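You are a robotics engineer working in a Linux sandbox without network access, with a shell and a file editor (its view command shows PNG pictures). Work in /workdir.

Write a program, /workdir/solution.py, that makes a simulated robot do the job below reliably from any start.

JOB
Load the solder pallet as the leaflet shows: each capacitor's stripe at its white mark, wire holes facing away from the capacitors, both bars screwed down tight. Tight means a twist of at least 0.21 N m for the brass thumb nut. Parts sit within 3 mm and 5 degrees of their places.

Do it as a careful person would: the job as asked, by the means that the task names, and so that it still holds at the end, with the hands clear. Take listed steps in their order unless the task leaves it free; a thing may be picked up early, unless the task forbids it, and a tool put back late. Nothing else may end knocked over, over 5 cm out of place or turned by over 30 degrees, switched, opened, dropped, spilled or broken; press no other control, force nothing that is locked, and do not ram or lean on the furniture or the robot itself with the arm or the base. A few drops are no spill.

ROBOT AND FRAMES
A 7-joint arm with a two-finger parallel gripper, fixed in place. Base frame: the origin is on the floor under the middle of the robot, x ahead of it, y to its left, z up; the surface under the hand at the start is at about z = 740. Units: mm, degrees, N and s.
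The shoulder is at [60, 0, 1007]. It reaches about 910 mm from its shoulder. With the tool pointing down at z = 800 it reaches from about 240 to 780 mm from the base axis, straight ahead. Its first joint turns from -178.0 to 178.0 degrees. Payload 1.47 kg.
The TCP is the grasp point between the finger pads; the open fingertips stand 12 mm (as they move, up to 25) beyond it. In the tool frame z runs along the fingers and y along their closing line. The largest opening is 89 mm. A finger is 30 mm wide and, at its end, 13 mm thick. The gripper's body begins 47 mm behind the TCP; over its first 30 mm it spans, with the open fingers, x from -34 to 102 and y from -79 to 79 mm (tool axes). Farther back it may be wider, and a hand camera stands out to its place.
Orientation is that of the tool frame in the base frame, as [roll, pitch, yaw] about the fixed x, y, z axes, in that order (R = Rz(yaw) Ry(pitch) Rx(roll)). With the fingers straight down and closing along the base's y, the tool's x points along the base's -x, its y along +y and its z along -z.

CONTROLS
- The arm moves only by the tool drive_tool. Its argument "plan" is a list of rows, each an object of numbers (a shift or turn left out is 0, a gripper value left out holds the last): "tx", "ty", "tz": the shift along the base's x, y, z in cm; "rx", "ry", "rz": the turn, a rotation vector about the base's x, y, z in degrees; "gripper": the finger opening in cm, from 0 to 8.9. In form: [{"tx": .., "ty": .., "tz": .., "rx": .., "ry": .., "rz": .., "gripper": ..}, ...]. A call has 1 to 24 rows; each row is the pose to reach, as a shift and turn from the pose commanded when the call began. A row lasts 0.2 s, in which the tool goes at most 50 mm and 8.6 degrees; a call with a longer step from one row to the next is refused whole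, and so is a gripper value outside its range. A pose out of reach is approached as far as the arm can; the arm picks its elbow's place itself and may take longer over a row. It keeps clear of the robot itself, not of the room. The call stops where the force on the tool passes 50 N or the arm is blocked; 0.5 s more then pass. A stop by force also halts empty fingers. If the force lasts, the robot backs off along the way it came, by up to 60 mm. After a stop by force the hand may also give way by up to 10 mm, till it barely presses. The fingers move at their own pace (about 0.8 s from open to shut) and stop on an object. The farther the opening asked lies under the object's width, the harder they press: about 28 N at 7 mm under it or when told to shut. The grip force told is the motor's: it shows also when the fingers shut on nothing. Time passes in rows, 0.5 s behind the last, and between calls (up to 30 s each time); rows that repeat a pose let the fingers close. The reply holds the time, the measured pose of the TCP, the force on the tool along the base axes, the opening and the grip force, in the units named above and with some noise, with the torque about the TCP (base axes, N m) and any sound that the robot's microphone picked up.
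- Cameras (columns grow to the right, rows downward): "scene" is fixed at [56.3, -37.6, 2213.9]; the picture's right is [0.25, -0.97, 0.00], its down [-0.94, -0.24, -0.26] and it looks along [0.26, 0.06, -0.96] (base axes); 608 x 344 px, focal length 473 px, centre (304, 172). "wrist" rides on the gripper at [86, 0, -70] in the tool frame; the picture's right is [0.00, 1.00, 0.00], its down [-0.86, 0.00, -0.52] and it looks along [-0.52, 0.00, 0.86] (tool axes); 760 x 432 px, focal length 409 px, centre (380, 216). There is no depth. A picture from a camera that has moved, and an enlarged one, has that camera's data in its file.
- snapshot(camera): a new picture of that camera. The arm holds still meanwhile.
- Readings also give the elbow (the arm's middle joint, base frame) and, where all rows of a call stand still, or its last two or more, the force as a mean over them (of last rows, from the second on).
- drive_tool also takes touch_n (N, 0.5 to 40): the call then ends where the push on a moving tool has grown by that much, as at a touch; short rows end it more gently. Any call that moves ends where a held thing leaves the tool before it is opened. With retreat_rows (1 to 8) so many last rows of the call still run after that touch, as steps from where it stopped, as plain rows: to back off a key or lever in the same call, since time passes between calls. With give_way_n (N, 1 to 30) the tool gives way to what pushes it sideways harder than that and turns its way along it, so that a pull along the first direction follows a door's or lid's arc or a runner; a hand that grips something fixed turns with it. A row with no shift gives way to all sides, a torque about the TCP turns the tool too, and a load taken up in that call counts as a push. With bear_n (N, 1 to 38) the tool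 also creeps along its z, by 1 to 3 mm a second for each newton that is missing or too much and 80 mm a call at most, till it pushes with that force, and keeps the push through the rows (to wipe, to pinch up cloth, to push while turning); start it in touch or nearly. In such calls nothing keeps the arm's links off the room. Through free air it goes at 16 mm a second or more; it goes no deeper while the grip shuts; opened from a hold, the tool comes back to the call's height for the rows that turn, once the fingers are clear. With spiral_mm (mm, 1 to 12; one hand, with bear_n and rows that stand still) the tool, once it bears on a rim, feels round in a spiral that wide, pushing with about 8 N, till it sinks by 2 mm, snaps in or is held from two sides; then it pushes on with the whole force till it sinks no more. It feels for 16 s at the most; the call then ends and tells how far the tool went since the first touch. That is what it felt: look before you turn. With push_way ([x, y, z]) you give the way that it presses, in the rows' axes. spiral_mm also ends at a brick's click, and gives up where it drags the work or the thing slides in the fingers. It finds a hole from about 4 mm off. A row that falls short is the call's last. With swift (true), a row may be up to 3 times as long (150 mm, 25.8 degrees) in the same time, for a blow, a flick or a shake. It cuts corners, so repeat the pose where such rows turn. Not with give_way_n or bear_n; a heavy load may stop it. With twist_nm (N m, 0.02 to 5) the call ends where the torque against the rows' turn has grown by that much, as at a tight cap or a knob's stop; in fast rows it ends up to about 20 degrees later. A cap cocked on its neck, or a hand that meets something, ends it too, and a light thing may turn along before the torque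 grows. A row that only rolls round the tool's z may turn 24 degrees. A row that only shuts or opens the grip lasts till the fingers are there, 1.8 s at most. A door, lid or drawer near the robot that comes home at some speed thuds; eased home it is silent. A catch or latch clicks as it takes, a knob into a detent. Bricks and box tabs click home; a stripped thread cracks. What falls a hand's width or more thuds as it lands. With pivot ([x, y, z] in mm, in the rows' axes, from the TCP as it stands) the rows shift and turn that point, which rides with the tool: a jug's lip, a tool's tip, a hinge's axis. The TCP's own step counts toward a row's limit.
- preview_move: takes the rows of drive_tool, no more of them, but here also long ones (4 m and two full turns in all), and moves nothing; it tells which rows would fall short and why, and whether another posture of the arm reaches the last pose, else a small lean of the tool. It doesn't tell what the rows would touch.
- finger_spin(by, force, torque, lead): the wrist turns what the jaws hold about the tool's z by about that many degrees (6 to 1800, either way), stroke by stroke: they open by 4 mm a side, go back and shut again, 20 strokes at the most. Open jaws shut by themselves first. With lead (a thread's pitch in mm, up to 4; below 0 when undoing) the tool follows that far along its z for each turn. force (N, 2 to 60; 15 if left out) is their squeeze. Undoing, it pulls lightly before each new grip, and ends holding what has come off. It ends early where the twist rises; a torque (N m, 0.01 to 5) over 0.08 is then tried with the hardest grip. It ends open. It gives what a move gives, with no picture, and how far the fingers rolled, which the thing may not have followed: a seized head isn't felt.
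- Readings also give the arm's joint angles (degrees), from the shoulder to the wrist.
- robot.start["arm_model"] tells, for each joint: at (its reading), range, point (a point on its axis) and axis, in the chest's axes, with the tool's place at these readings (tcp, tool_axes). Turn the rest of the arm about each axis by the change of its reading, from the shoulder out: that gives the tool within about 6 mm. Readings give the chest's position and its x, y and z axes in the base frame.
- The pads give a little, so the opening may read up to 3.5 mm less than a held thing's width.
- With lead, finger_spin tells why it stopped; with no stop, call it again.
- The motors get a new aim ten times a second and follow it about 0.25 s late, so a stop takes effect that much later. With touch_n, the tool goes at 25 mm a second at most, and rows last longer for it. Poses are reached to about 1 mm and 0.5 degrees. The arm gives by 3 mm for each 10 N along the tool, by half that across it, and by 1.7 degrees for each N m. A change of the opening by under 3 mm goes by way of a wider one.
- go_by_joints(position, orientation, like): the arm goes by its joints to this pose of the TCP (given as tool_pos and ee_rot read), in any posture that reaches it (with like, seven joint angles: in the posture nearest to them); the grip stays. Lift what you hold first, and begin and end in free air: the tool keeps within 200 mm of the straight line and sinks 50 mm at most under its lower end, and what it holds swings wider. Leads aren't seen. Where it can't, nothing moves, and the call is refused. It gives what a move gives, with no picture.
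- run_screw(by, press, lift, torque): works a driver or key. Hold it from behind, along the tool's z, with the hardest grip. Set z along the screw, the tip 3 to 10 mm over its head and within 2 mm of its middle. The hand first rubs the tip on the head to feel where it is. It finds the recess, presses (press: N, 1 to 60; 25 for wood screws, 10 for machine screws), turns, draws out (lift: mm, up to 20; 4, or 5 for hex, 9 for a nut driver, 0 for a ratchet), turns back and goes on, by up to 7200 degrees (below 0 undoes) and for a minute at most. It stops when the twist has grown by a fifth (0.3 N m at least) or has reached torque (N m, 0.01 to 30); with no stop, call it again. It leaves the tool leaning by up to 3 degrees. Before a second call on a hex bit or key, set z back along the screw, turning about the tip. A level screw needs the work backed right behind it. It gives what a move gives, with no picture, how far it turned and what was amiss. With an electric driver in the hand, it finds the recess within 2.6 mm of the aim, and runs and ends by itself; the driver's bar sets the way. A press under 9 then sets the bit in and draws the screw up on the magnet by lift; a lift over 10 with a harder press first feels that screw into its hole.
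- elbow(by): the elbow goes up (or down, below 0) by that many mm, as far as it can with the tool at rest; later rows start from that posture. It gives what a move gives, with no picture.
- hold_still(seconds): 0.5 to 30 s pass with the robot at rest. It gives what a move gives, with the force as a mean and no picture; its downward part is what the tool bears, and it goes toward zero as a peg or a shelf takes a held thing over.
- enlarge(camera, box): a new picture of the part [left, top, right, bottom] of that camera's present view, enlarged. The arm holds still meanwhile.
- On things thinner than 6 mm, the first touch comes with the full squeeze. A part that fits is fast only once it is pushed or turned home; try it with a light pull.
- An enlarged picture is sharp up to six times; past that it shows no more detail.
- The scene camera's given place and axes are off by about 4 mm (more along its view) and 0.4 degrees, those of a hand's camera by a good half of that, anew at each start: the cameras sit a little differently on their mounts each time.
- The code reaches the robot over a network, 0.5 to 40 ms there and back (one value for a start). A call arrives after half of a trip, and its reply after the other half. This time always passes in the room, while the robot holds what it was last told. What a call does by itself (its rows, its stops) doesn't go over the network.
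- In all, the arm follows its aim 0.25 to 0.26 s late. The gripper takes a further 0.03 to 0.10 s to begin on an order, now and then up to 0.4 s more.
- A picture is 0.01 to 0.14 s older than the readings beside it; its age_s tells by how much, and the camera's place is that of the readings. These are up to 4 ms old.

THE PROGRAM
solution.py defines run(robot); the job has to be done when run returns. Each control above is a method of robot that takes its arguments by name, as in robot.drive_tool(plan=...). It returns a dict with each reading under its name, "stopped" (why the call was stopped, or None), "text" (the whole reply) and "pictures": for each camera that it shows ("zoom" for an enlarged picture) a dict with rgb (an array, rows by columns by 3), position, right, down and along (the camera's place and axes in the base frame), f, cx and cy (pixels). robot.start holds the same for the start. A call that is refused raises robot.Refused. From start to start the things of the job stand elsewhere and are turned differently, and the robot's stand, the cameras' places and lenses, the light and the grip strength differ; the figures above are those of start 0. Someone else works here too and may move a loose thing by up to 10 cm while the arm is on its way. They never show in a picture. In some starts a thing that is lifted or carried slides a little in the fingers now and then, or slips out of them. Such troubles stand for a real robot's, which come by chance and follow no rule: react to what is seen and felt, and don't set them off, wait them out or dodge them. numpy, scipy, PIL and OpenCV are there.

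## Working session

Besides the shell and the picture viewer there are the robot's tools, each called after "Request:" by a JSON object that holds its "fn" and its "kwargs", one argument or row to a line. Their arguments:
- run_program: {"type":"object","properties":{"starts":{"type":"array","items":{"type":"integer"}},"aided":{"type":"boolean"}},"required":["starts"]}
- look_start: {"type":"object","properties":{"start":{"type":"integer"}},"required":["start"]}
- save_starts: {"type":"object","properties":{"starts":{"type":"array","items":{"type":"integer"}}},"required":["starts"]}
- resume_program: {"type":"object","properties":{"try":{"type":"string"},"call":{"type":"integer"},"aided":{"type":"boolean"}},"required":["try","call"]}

Start 0 reads:
clock: 0.0
tool_pos: [442.8, -138.3, 1067.1]
ee_rot: [-180.0, 0.0, 180.0]
force: [-0.6, 0.7, -0.6]
torque: [-0.04, 0.04, 0.01]
finger_gap: 88.5
grasp_force: 0.0
joint angles: [-44.4, -15.2, 21.3, 115.1, 5.6, 79.2, 155.2]
elbow: [52.5, 32.0, 1302.2]
chest position: [-0.0, 0.0, 1007.2]
chest axes: [[1.0, 0.0, 0.0], [0.0, 1.0, 0.0], [0.0, 0.0, 1.0]]
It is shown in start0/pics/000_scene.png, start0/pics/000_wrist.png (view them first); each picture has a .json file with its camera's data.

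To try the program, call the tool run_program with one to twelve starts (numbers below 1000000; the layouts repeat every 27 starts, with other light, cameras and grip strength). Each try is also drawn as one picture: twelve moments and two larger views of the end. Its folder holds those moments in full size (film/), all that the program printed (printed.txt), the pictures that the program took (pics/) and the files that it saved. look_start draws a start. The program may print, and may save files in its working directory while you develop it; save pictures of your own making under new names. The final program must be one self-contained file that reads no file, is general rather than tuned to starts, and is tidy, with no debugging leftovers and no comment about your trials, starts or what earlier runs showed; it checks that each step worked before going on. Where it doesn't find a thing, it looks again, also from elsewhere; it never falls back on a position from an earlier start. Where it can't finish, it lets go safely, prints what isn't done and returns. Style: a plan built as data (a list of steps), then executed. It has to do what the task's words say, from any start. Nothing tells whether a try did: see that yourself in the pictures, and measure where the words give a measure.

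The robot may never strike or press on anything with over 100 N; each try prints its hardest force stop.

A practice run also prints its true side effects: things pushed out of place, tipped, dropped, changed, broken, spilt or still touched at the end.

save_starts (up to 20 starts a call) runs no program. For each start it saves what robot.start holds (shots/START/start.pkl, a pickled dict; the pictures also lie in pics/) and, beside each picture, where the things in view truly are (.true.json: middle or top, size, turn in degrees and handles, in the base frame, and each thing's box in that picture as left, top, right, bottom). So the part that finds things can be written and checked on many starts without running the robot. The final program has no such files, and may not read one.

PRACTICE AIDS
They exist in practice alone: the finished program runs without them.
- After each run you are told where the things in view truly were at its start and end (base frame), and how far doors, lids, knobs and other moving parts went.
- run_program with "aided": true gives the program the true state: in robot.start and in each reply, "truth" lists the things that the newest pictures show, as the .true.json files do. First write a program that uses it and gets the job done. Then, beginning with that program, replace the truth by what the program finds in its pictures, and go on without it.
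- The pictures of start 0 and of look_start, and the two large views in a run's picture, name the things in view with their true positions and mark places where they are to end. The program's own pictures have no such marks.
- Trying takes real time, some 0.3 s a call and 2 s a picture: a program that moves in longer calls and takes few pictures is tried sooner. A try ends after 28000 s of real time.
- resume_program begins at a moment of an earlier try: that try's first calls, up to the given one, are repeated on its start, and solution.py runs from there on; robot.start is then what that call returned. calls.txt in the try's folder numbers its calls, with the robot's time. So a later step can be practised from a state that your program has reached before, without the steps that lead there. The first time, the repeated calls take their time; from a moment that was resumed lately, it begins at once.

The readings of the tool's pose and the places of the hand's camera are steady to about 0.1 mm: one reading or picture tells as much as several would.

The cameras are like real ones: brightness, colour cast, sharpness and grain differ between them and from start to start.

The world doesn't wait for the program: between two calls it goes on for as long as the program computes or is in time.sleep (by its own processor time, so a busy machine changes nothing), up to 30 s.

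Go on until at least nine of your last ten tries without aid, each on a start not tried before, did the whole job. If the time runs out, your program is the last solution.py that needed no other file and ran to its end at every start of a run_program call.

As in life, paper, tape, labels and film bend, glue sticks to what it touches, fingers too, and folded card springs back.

```bash
cd /workdir && ls -laR . | head -50 && cat start0/pics/*.json && nproc && free -g && python3 -c "import cv2, scipy, numpy, PIL; print(cv2.__version__, scipy.__version__, numpy.__version__, PIL.__version__)"
```

```text
.:
total 16
drwxr-xr-x  4 agent agent 4096 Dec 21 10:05 .
drwxr-xr-x 22 root  root  4096 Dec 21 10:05 ..
drwxr-xr-x  2 agent agent 4096 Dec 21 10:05 pics
drwxr-xr-x  3 agent agent 4096 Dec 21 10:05 start0

./pics:
total 8
drwxr-xr-x 2 agent agent 4096 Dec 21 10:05 .
drwxr-xr-x 4 agent agent 4096 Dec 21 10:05 ..

./start0:
total 12
drwxr-xr-x 3 agent agent 4096 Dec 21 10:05 .
drwxr-xr-x 4 agent agent 4096 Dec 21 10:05 ..
drwxr-xr-x 2 agent agent 4096 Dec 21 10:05 pics

./start0/pics:
total 716
drwxr-xr-x 2 agent agent   4096 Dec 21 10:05 .
drwxr-xr-x 3 agent agent   4096 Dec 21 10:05 ..
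-rw-r--r-- 1 agent agent    194 Jan  1  1970 000_scene.json
-rw-r--r-- 1 agent agent 304239 Jan  1  1970 000_scene.png
-rw-r--r-- 1 agent agent    194 Jan  1  1970 000_wrist.json
-rw-r--r-- 1 agent agent 408022 Jan  1  1970 000_wrist.png
{"position": [56.3, -37.6, 2213.9], "right": [0.2462, -0.9692, 0.0], "down": [-0.935, -0.2375, -0.2632], "along": [0.2551, 0.0648, -0.9647], "f": 472.6, "cx": 304.0, "cy": 172.0, "age_s": 0.091}{"position": [357.8, -138.8, 1137.0], "right": [-0.0002, 1.0, 0.0001], "down": [0.8552, 0.0001, 0.5184], "along": [0.5184, 0.0003, -0.8552], "f": 408.7, "cx": 380.0, "cy": 216.0, "age_s": 0.032}2
               total        used        free      shared  buff/cache   available
Mem:               3           0           3           0           0           3
Swap:              0           0           0
4.12.0 1.16.1 2.3.5 12.3.0
```

View /workdir/start0/pics/000_scene.png

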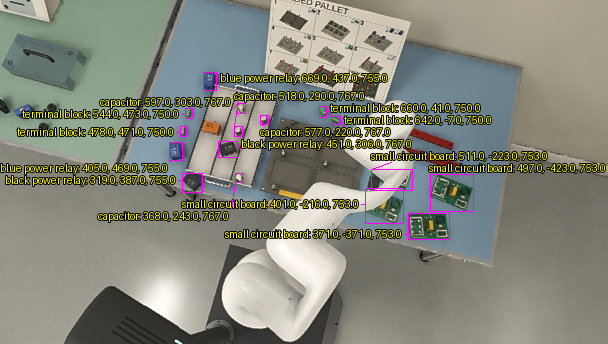

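View /workdir/start0/pics/000_wrist.png

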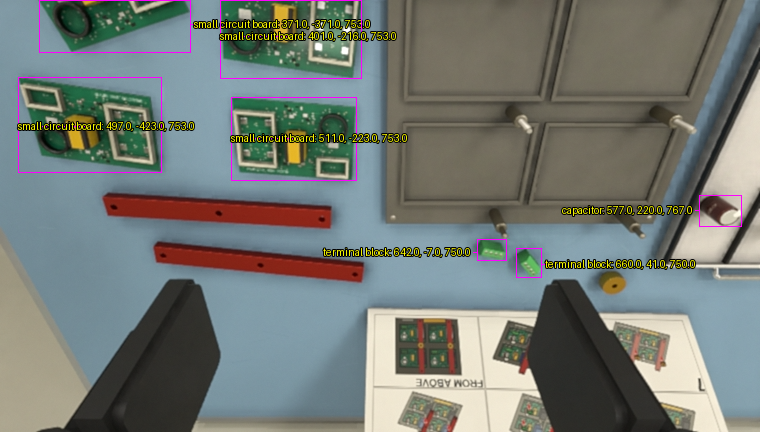

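Request:
{"fn": "save_starts", "kwargs": {
  "starts": [0,1,2,3,4,5,6,7,8,9,10,11,12,13,14,15,16,17,18,19]
}}

```text
shots/0: start.pkl, pics/000_scene.true.json, pics/000_wrist.true.json
shots/1: start.pkl, pics/000_scene.true.json, pics/000_wrist.true.json
shots/2: start.pkl, pics/000_scene.true.json, pics/000_wrist.true.json
shots/3: start.pkl, pics/000_scene.true.json, pics/000_wrist.true.json
shots/4: start.pkl, pics/000_scene.true.json, pics/000_wrist.true.json
shots/5: start.pkl, pics/000_scene.true.json, pics/000_wrist.true.json
shots/6: start.pkl, pics/000_scene.true.json, pics/000_wrist.true.json
shots/7: start.pkl, pics/000_scene.true.json, pics/000_wrist.true.json
shots/8: start.pkl, pics/000_scene.true.json, pics/000_wrist.true.json
shots/9: start.pkl, pics/000_scene.true.json, pics/000_wrist.true.json
shots/10: start.pkl, pics/000_scene.true.json, pics/000_wrist.true.json
shots/11: start.pkl, pics/000_scene.true.json, pics/000_wrist.true.json
shots/12: start.pkl, pics/000_scene.true.json, pics/000_wrist.true.json
shots/13: start.pkl, pics/000_scene.true.json, pics/000_wrist.true.json
shots/14: start.pkl, pics/000_scene.true.json, pics/000_wrist.true.json
shots/15: start.pkl, pics/000_scene.true.json, pics/000_wrist.true.json
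shots/16: start.pkl, pics/000_scene.true.json, pics/000_wrist.true.json
shots/17: start.pkl, pics/000_scene.true.json, pics/000_wrist.true.json
shots/18: start.pkl, pics/000_scene.true.json, pics/000_wrist.true.json
shots/19: start.pkl, pics/000_scene.true.json, pics/000_wrist.true.json
```

Request:
{"fn": "look_start", "kwargs": {
  "start": 1
}}

```text
clock: 0.0
tool_pos: [393.4, 232.6, 1047.7]
ee_rot: [180.0, 0.0, 180.0]
force: [0.1, -0.8, -0.7]
torque: [-0.03, 0.01, 0.01]
finger_gap: 89.0
grasp_force: 0.1
joint angles: [47.8, -14.5, -11.4, 118.4, -2.9, 75.8, -142.5]
elbow: [54.2, -24.8, 1304.4]
chest position: [-0.1, -0.1, 1006.9]
chest axes: [[1.0, 0.0, 0.0], [0.0, 1.0, 0.0], [0.0, 0.0, 1.0]]
pictures: runs/002_start1/pics/000_scene.png, runs/002_start1/pics/000_wrist.png
```

```bash
cd /workdir && ls shots/0 shots/0/pics && cat shots/0/pics/000_scene.true.json && echo && cat shots/0/pics/000_wrist.true.json && python3 -c "
import pickle
d=pickle.load(open('shots/0/start.pkl','rb'))
for k,v in d.items():
    if k=='pictures':
        for c,p in v.items(): print(c,{a:(b.shape if a=='rgb' else b) for a,b in p.items()})
    else: print(k,repr(v))
"
```

```text
shots/0:
pics
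start.pkl

shots/0/pics:
000_scene.json
000_scene.png
000_scene.true.json
000_wrist.json
000_wrist.png
000_wrist.true.json
{"time_s": 0.0, "things": [{"name": "small circuit board", "centre": [371.0, -371.0, 753.0], "size": [120.0, 80.0, 26.0], "yaw": -74.0, "tilt": 0, "foot_top_z": [740.0, 766.0], "box": [408, 213, 449, 239]}, {"name": "small circuit board", "centre": [401.0, -216.0, 753.0], "size": [120.0, 80.0, 26.0], "yaw": -98.0, "tilt": 0, "foot_top_z": [740.0, 766.0], "box": [365, 188, 403, 223]}, {"name": "small circuit board", "centre": [497.0, -423.0, 753.0], "size": [120.0, 80.0, 26.0], "yaw": -99.0, "tilt": 0, "foot_top_z": [740.0, 766.0], "box": [430, 174, 473, 211]}, {"name": "small circuit board", "centre": [511.0, -223.0, 753.0], "size": [120.0, 80.0, 26.0], "yaw": 86.0, "tilt": 0, "foot_top_z": [740.0, 766.0], "box": [371, 169, 412, 190]}, {"name": "blue power relay", "centre": [669.0, 437.0, 755.0], "size": [32.0, 50.0, 30.0], "yaw": 100.0, "tilt": 0, "foot_top_z": [740.0, 770.0], "box": [203, 72, 216, 90]}, {"name": "blue power relay", "centre": [405.0, 469.0, 755.0], "size": [32.0, 50.0, 30.0], "yaw": -66.0, "tilt": 0, "foot_top_z": [740.0, 770.0], "box": [169, 142, 182, 160]}, {"name": "black power relay", "centre": [319.0, 387.0, 755.0], "size": [32.0, 50.0, 30.0], "yaw": -26.0, "tilt": 0, "foot_top_z": [740.0, 770.0], "box": [182, 173, 202, 192]}, {"name": "black power relay", "centre": [451.0, 306.0, 767.0], "size": [32.0, 50.0, 30.0], "yaw": 33.0, "tilt": 0, "foot_top_z": [752.0, 782.0], "box": [218, 141, 237, 157]}, {"name": "capacitor", "centre": [597.0, 303.0, 767.0], "size": [22.0, 22.0, 30.0], "yaw": -70.0, "tilt": 0, "foot_top_z": [752.0, 782.0], "box": [237, 103, 245, 113]}, {"name": "capacitor", "centre": [577.0, 220.0, 767.0], "size": [22.0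, 22.0, 30.0], "yaw": -147.0, "tilt": 0, "foot_top_z": [752.0, 782.0], "box": [260, 115, 268, 124]}, {"name": "capacitor", "centre": [518.0, 290.0, 767.0], "size": [22.0, 22.0, 30.0], "yaw": 82.0, "tilt": 0, "foot_top_z": [752.0, 782.0], "box": [234, 126, 242, 136]}, {"name": "capacitor", "centre": [368.0, 243.0, 767.0], "size": [22.0, 22.0, 30.0], "yaw": -49.0, "tilt": 0, "foot_top_z": [752.0, 782.0], "box": [235, 173, 243, 182]}, {"name": "terminal block", "centre": [478.0, 471.0, 750.0], "size": [26.0, 14.0, 20.0], "yaw": -164.0, "tilt": 0, "foot_top_z": [740.0, 760.0], "box": [180, 126, 186, 136]}, {"name": "terminal block", "centre": [642.0, -7.0, 750.0], "size": [26.0, 14.0, 20.0], "yaw": 77.0, "tilt": 0, "foot_top_z": [740.0, 760.0], "box": [331, 116, 340, 124]}, {"name": "terminal block", "centre": [660.0, 41.0, 750.0], "size": [26.0, 14.0, 20.0], "yaw": -140.0, "tilt": 0, "foot_top_z": [740.0, 760.0], "box": [319, 106, 326, 117]}, {"name": "terminal block", "centre": [544.0, 473.0, 750.0], "size": [26.0, 14.0, 20.0], "yaw": -173.0, "tilt": 0, "foot_top_z": [740.0, 760.0], "box": [185, 108, 192, 118]}]}
{"time_s": 0.0, "things": [{"name": "small circuit board", "centre": [371.0, -371.0, 753.0], "size": [120.0, 80.0, 26.0], "yaw": -74.0, "tilt": 0, "foot_top_z": [740.0, 766.0], "box": [39, 0, 190, 52]}, {"name": "small circuit board", "centre": [401.0, -216.0, 753.0], "size": [120.0, 80.0, 26.0], "yaw": -98.0, "tilt": 0, "foot_top_z": [740.0, 766.0], "box": [220, 0, 361, 78]}, {"name": "small circuit board", "centre": [497.0, -423.0, 753.0], "size": [120.0, 80.0, 26.0], "yaw": -99.0, "tilt": 0, "foot_top_z": [740.0, 766.0], "box": [18, 77, 161, 172]}, {"name": "small circuit board", "centre": [511.0, -223.0, 753.0], "size": [120.0, 80.0, 26.0], "yaw": 86.0, "tilt":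 0, "foot_top_z": [740.0, 766.0], "box": [231, 97, 356, 180]}, {"name": "blue power relay", "centre": [669.0, 437.0, 755.0], "size": [32.0, 50.0, 30.0], "yaw": 100.0, "tilt": 0, "foot_top_z": [740.0, 770.0]}, {"name": "blue power relay", "centre": [405.0, 469.0, 755.0], "size": [32.0, 50.0, 30.0], "yaw": -66.0, "tilt": 0, "foot_top_z": [740.0, 770.0]}, {"name": "black power relay", "centre": [319.0, 387.0, 755.0], "size": [32.0, 50.0, 30.0], "yaw": -26.0, "tilt": 0, "foot_top_z": [740.0, 770.0]}, {"name": "black power relay", "centre": [451.0, 306.0, 767.0], "size": [32.0, 50.0, 30.0], "yaw": 33.0, "tilt": 0, "foot_top_z": [752.0, 782.0]}, {"name": "capacitor", "centre": [597.0, 303.0, 767.0], "size": [22.0, 22.0, 30.0], "yaw": -70.0, "tilt": 0, "foot_top_z": [752.0, 782.0]}, {"name": "capacitor", "centre": [577.0, 220.0, 767.0], "size": [22.0, 22.0, 30.0], "yaw": -147.0, "tilt": 0, "foot_top_z": [752.0, 782.0], "box": [699, 195, 741, 226]}, {"name": "capacitor", "centre": [518.0, 290.0, 767.0], "size": [22.0, 22.0, 30.0], "yaw": 82.0, "tilt": 0, "foot_top_z": [752.0, 782.0]}, {"name": "capacitor", "centre": [368.0, 243.0, 767.0], "size": [22.0, 22.0, 30.0], "yaw": -49.0, "tilt": 0, "foot_top_z": [752.0, 782.0]}, {"name": "terminal block", "centre": [478.0, 471.0, 750.0], "size": [26.0, 14.0, 20.0], "yaw": -164.0, "tilt": 0, "foot_top_z": [740.0, 760.0]}, {"name": "terminal block", "centre": [642.0, -7.0, 750.0], "size": [26.0, 14.0, 20.0], "yaw": 77.0, "tilt": 0, "foot_top_z": [740.0, 760.0], "box": [477, 239, 506, 260]}, {"name": "terminal block", "centre": [660.0, 41.0, 750.0], "size": [26.0, 14.0, 20.0], "yaw": -140.0, "tilt": 0, "foot_top_z": [740.0, 760.0], "box": [516, 248, 541, 277]}, {"name": "terminal block", "centre": [544.0, 473.0, 750.0], "size": [26.0, 14.0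, 20.0], "yaw": -173.0, "tilt": 0, "foot_top_z": [740.0, 760.0]}]}stopped None
text 'clock: 0.0\ntool_pos: [442.8, -138.3, 1067.1]\nee_rot: [-180.0, 0.0, 180.0]\nforce: [-0.6, 0.7, -0.6]\ntorque: [-0.04, 0.04, 0.01]\nfinger_gap: 88.5\ngrasp_force: 0.0\njoint angles: [-44.4, -15.2, 21.3, 115.1, 5.6, 79.2, 155.2]\nelbow: [52.5, 32.0, 1302.2]\nchest position: [-0.0, 0.0, 1007.2]\nchest axes: [[1.0, 0.0, 0.0], [0.0, 1.0, 0.0], [0.0, 0.0, 1.0]]'
clock 0.0
tool_pos [442.8, -138.3, 1067.1]
ee_rot [-180.0, 0.0, 180.0]
force [-0.6, 0.7, -0.6]
torque [-0.04, 0.04, 0.01]
finger_gap 88.5
grasp_force 0.0
joint angles [-44.4, -15.2, 21.3, 115.1, 5.6, 79.2, 155.2]
elbow [52.5, 32.0, 1302.2]
chest position [-0.0, 0.0, 1007.2]
chest axes [[1.0, 0.0, 0.0], [0.0, 1.0, 0.0], [0.0, 0.0, 1.0]]
scene {'position': array([  56.3,  -37.6, 2213.9]), 'right': array([ 0.2462, -0.9692,  0.    ]), 'down': array([-0.935 , -0.2375, -0.2632]), 'along': array([ 0.2551,  0.0648, -0.9647]), 'f': 472.6, 'cx': 304.0, 'cy': 172.0, 'age_s': 0.091, 'rgb': (344, 608, 3)}
wrist {'position': array([ 357.8, -138.8, 1137. ]), 'right': array([-2.e-04,  1.e+00,  1.e-04]), 'down': array([8.552e-01, 1.000e-04, 5.184e-01]), 'along': array([ 5.184e-01,  3.000e-04, -8.552e-01]), 'f': 408.7, 'cx': 380.0, 'cy': 216.0, 'age_s': 0.032, 'rgb': (432, 760, 3)}
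arm_model {'at': [-44.41, -15.17, 21.29, 115.05, 5.57, 79.16, 155.17], 'range': [[-175.0, 175.0], [-116.0, 118.0], [-175.0, 175.0], [-3.0, 181.0], [-175.0, 175.0], [-95.0, 178.0], [-175.0, 175.0]], 'point': [[60.0, 0.0, 0.0], [60.0, 0.0, 0.0], [5.2, 53.7, 282.8], [52.3, 34.2, 295.6], [373.9, -106.4, 307.0], [373.9, -106.4, 307.0], [442.9, -138.3, 210.0]], 'axis': [[0.0, 0.0, 1.0], [0.6998, 0.7143, 0.0], [-0.1869, 0.1831, 0.9652], [0.4017, 0.9108, -0.095], [0.8913, -0.4127, -0.1878], [0.4202, 0.9074, 0.0004], [0.0004, 0.0002, -1.0]], 'slides': [False, False, False, False, False, False, False], 'tcp': [442.9, -138.3, 60.3], 'tool_axes': [[-1.0, 0.0002, -0.0004], [0.0002, 1.0, 0.0002], [0.0004, 0.0002, -1.0]]}
```

View /workdir/runs/002_start1/pics/000_scene.png

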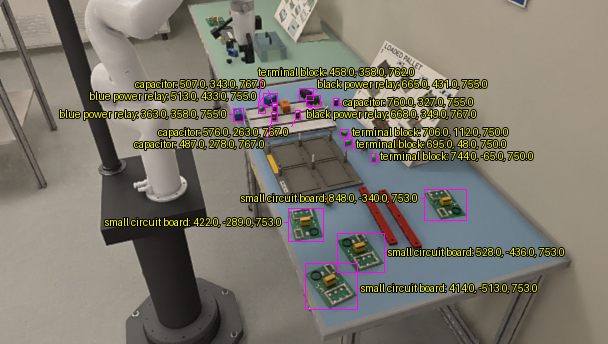

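View /workdir/runs/002_start1/pics/000_wrist.png

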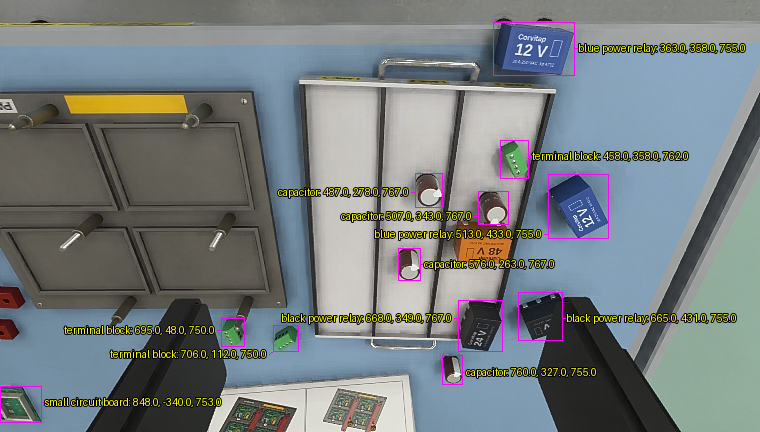

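Request:
{"fn": "save_starts", "kwargs": {
  "starts": [20,21,22,23,24,25,26]
}}

```text
shots/20: start.pkl, pics/000_scene.true.json, pics/000_wrist.true.json
shots/21: start.pkl, pics/000_scene.true.json, pics/000_wrist.true.json
shots/22: start.pkl, pics/000_scene.true.json, pics/000_wrist.true.json
shots/23: start.pkl, pics/000_scene.true.json, pics/000_wrist.true.json
shots/24: start.pkl, pics/000_scene.true.json, pics/000_wrist.true.json
shots/25: start.pkl, pics/000_scene.true.json, pics/000_wrist.true.json
shots/26: start.pkl, pics/000_scene.true.json, pics/000_wrist.true.json
```

```bash
cd /workdir && mkdir -p view && cat > mont.py <<'E'
import sys,cv2,numpy as np
def mont(ims,cols,out,labels=None):
    h=max(i.shape[0] for i in ims);w=max(i.shape[1] for i in ims)
    rows=(len(ims)+cols-1)//cols
    M=np.zeros((rows*h,cols*w,3),np.uint8)
    for k,i in enumerate(ims):
        i=i.copy()
        if labels: cv2.putText(i,str(labels[k]),(3,16),0,0.55,(0,0,255),2)
        M[k//cols*h:k//cols*h+i.shape[0],k%cols*w:k%cols*w+i.shape[1]]=i
    cv2.imwrite(out,M)
E
python3 -c "
from mont import *
for g in range(3):
    r=range(g*9,g*9+9)
    mont([cv2.imread(f'shots/{s}/pics/000_scene.png') for s in r],3,f'view/sc{g}.png',list(r))
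    mont([cv2.imread(f'shots/{s}/pics/000_wrist.png') for s in r],3,f'view/wr{g}.png',list(r))
import pickle
for s in range(27):
    d=pickle.load(open(f'shots/{s}/start.pkl','rb'))
    p=d['pictures'];print(s,d['tool_pos'],d['ee_rot'],d['chest position'],p['scene']['position'],p['scene']['f'],p['scene']['rgb'].shape,p['wrist']['position']-d['tool_pos'],p['wrist']['along'],p['wrist']['f'],p['wrist']['rgb'].shape)
"
```

```text
0 [442.8, -138.3, 1067.1] [-180.0, 0.0, 180.0] [-0.0, 0.0, 1007.2] [  56.3  -37.6 2213.9] 472.6 (344, 608, 3) [-85.   -0.5  69.9] [ 5.184e-01  3.000e-04 -8.552e-01] 408.7 (432, 760, 3)
1 [393.4, 232.6, 1047.7] [180.0, 0.0, 180.0] [-0.1, -0.1, 1006.9] [  133.  -1186.4  1653.8] 457.1 (344, 608, 3) [-84.9   0.6  69.6] [ 0.5162 -0.0019 -0.8564] 408.7 (432, 760, 3)
2 [460.0, -53.3, 1030.4] [-180.0, 0.0, -180.0] [0.0, 0.1, 1006.9] [  76.4  960.9 1688.6] 472.6 (344, 608, 3) [-85.   -0.5  69.7] [ 0.5164 -0.0011 -0.8563] 408.7 (432, 760, 3)
3 [439.3, -146.5, 988.1] [-180.0, 0.0, -179.9] [0.1, -0.0, 1007.0] [ 135.8  118.8 2258.8] 472.6 (344, 608, 3) [-84.7  -0.2  69.6] [ 5.168e-01 -3.000e-04 -8.561e-01] 408.7 (432, 760, 3)
4 [431.8, -166.5, 1037.5] [180.0, 0.0, -180.0] [-0.1, 0.0, 1006.8] [ 321.8   49.1 1914.6] 341.2 (344, 608, 3) [-86.2   0.5  69.7] [ 5.169e-01  3.000e-04 -8.560e-01] 408.7 (432, 760, 3)
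5 [447.2, -119.9, 1035.0] [-180.0, 0.0, -180.0] [-0.0, 0.3, 1007.1] [ 233.4   31.1 1909.1] 302.9 (344, 608, 3) [-84.8  -0.6  69.9] [ 5.180e-01  1.000e-04 -8.553e-01] 408.7 (432, 760, 3)
6 [459.8, 53.6, 1035.3] [-180.0, 0.0, 179.9] [0.0, 0.0, 1006.9] [ -10.4  449.1 2185.6] 425.0 (344, 608, 3) [-85.2   0.3  69.6] [ 0.5176 -0.002  -0.8557] 408.7 (432, 760, 3)
7 [410.9, -341.1, 1058.0] [180.0, 0.0, 180.0] [0.1, 0.0, 1007.0] [ 229.5 -105.5 1950.8] 452.9 (344, 608, 3) [-85.1   0.6  70.1] [ 5.166e-01 -4.000e-04 -8.562e-01] 408.7 (432, 760, 3)
8 [455.0, 85.6, 1039.8] [-180.0, 0.0, 179.9] [0.0, -0.1, 1007.0] [ 137.5  256.4 2193.3] 428.9 (344, 608, 3) [-85.    0.   69.9] [ 0.5165  0.0011 -0.8563] 408.7 (432, 760, 3)
9 [477.6, -50.3, 1063.3] [-179.9, 0.1, 180.0] [0.1, 0.1, 1007.1] [  98.5  -57.  2210.6] 472.6 (344, 608, 3) [-86.    0.9  69.8] [ 0.5182 -0.0021 -0.8552] 408.7 (432, 760, 3)
10 [455.8, 79.7, 1006.2] [-180.0, 0.0, 179.9] [-0.0, -0.1, 1007.1] [  80.6  232.  2254.8] 460.7 (344, 608, 3) [-86.   -0.6  69.7] [ 5.17e-01 -7.00e-04 -8.56e-01] 408.7 (432, 760, 3)
11 [374.7, 113.9, 1048.1] [-180.0, 0.0, -180.0] [0.1, 0.1, 1007.0] [ 141.1  667.4 1604.6] 354.0 (344, 608, 3) [-86.5  -0.4  70. ] [ 5.159e-01 -1.000e-04 -8.567e-01] 408.7 (432, 760, 3)
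12 [236.8, 270.5, 1023.5] [180.0, 0.0, -180.0] [-0.1, 0.1, 1006.9] [ 102.6  449.8 2160.9] 430.1 (344, 608, 3) [-86.2   0.8  69.9] [ 5.167e-01 -1.000e-04 -8.561e-01] 408.7 (432, 760, 3)
13 [429.2, -317.7, 1059.1] [180.0, 0.0, 180.0] [-0.1, -0.1, 1007.0] [ -60.    27.4 2172.5] 472.6 (344, 608, 3) [-84.8  -0.8  69.6] [ 5.169e-01  4.000e-04 -8.561e-01] 408.7 (432, 760, 3)
14 [354.1, 142.0, 1034.0] [180.0, 0.0, 180.0] [0.0, 0.1, 1006.9] [  77.2  228.1 2172.8] 455.2 (344, 608, 3) [-84.7  -0.6  69.7] [ 5.181e-01 -6.000e-04 -8.554e-01] 408.7 (432, 760, 3)
15 [339.3, 115.5, 1015.7] [-179.9, 0.1, 179.9] [-0.0, 0.1, 1007.1] [ 115.1   60.5 2222.8] 471.7 (344, 608, 3) [-85.2  -0.7  70. ] [ 0.5174 -0.0026 -0.8558] 408.7 (432, 760, 3)
16 [403.7, -226.4, 1049.8] [180.0, 0.0, 180.0] [-0.1, -0.1, 1006.9] [  96.9  270.7 1870.6] 307.3 (344, 608, 3) [-86.   -1.1  69.3] [ 0.5172 -0.     -0.8559] 408.7 (432, 760, 3)
17 [368.1, 133.9, 1010.2] [180.0, 0.0, 180.0] [0.1, 0.1, 1006.9] [  -2.9  151.5 2206.3] 472.6 (344, 608, 3) [-85.3  -0.7  70. ] [ 0.5182  0.0009 -0.8553] 408.7 (432, 760, 3)
18 [247.5, 279.8, 984.5] [-180.0, 0.0, 180.0] [-0.0, -0.1, 1007.1] [ 100.3  344.  2192.2] 443.7 (344, 608, 3) [-86.   -1.1  69.6] [ 5.168e-01  5.000e-04 -8.561e-01] 408.7 (432, 760, 3)
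19 [271.0, 373.4, 1034.7] [180.0, 0.0, 180.0] [0.0, 0.1, 1006.8] [ 319.8   58.8 1902.1] 356.9 (344, 608, 3) [-85.4   1.1  69.6] [ 0.5181 -0.0009 -0.8554] 408.7 (432, 760, 3)
20 [470.5, 35.1, 997.2] [-180.0, 0.0, 180.0] [0.2, -0.1, 1007.1] [ 268.    64.4 1933. ] 386.2 (344, 608, 3) [-86.4  -0.3  69.9] [ 5.180e-01  3.000e-04 -8.554e-01] 408.7 (432, 760, 3)
21 [395.5, -45.5, 1074.0] [-180.0, 0.0, 180.0] [-0.1, 0.0, 1007.1] [  30.9  678.3 1525.6] 357.5 (344, 608, 3) [-85.8   0.8  69.6] [ 5.182e-01 -2.000e-04 -8.553e-01] 408.7 (432, 760, 3)
22 [407.3, 302.6, 980.2] [-180.0, 0.0, -180.0] [-0.0, -0.2, 1006.7] [ 148.  -247.6 1851.9] 355.1 (344, 608, 3) [-85.6   0.9  69.6] [ 0.5173  0.0011 -0.8559] 408.7 (432, 760, 3)
23 [430.3, 316.1, 1030.6] [180.0, 0.0, 180.0] [0.1, 0.0, 1007.0] [  60.5  159.4 2213.6] 472.6 (344, 608, 3) [-85.7  -1.   69.7] [ 5.172e-01  6.000e-04 -8.559e-01] 408.7 (432, 760, 3)
24 [249.1, 309.1, 1011.0] [180.0, 0.0, -180.0] [0.2, -0.0, 1007.2] [-165.6 -980.7 1600.7] 472.6 (344, 608, 3) [-84.9   0.6  69.8] [ 5.187e-01  1.000e-04 -8.549e-01] 408.7 (432, 760, 3)
25 [320.2, 305.4, 1009.7] [180.0, 0.0, -180.0] [-0.2, 0.1, 1007.0] [ 103.2   10.1 2233.7] 457.7 (344, 608, 3) [-85.7  -0.9  69.8] [ 0.5173  0.0014 -0.8558] 408.7 (432, 760, 3)
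26 [461.1, 41.3, 1033.3] [-180.0, 0.0, 179.9] [-0.1, -0.2, 1007.0] [ 252.9  -45.  1911.1] 338.3 (344, 608, 3) [-86.5   0.5  69.6] [ 0.5184 -0.0017 -0.8551] 408.7 (432, 760, 3)
```

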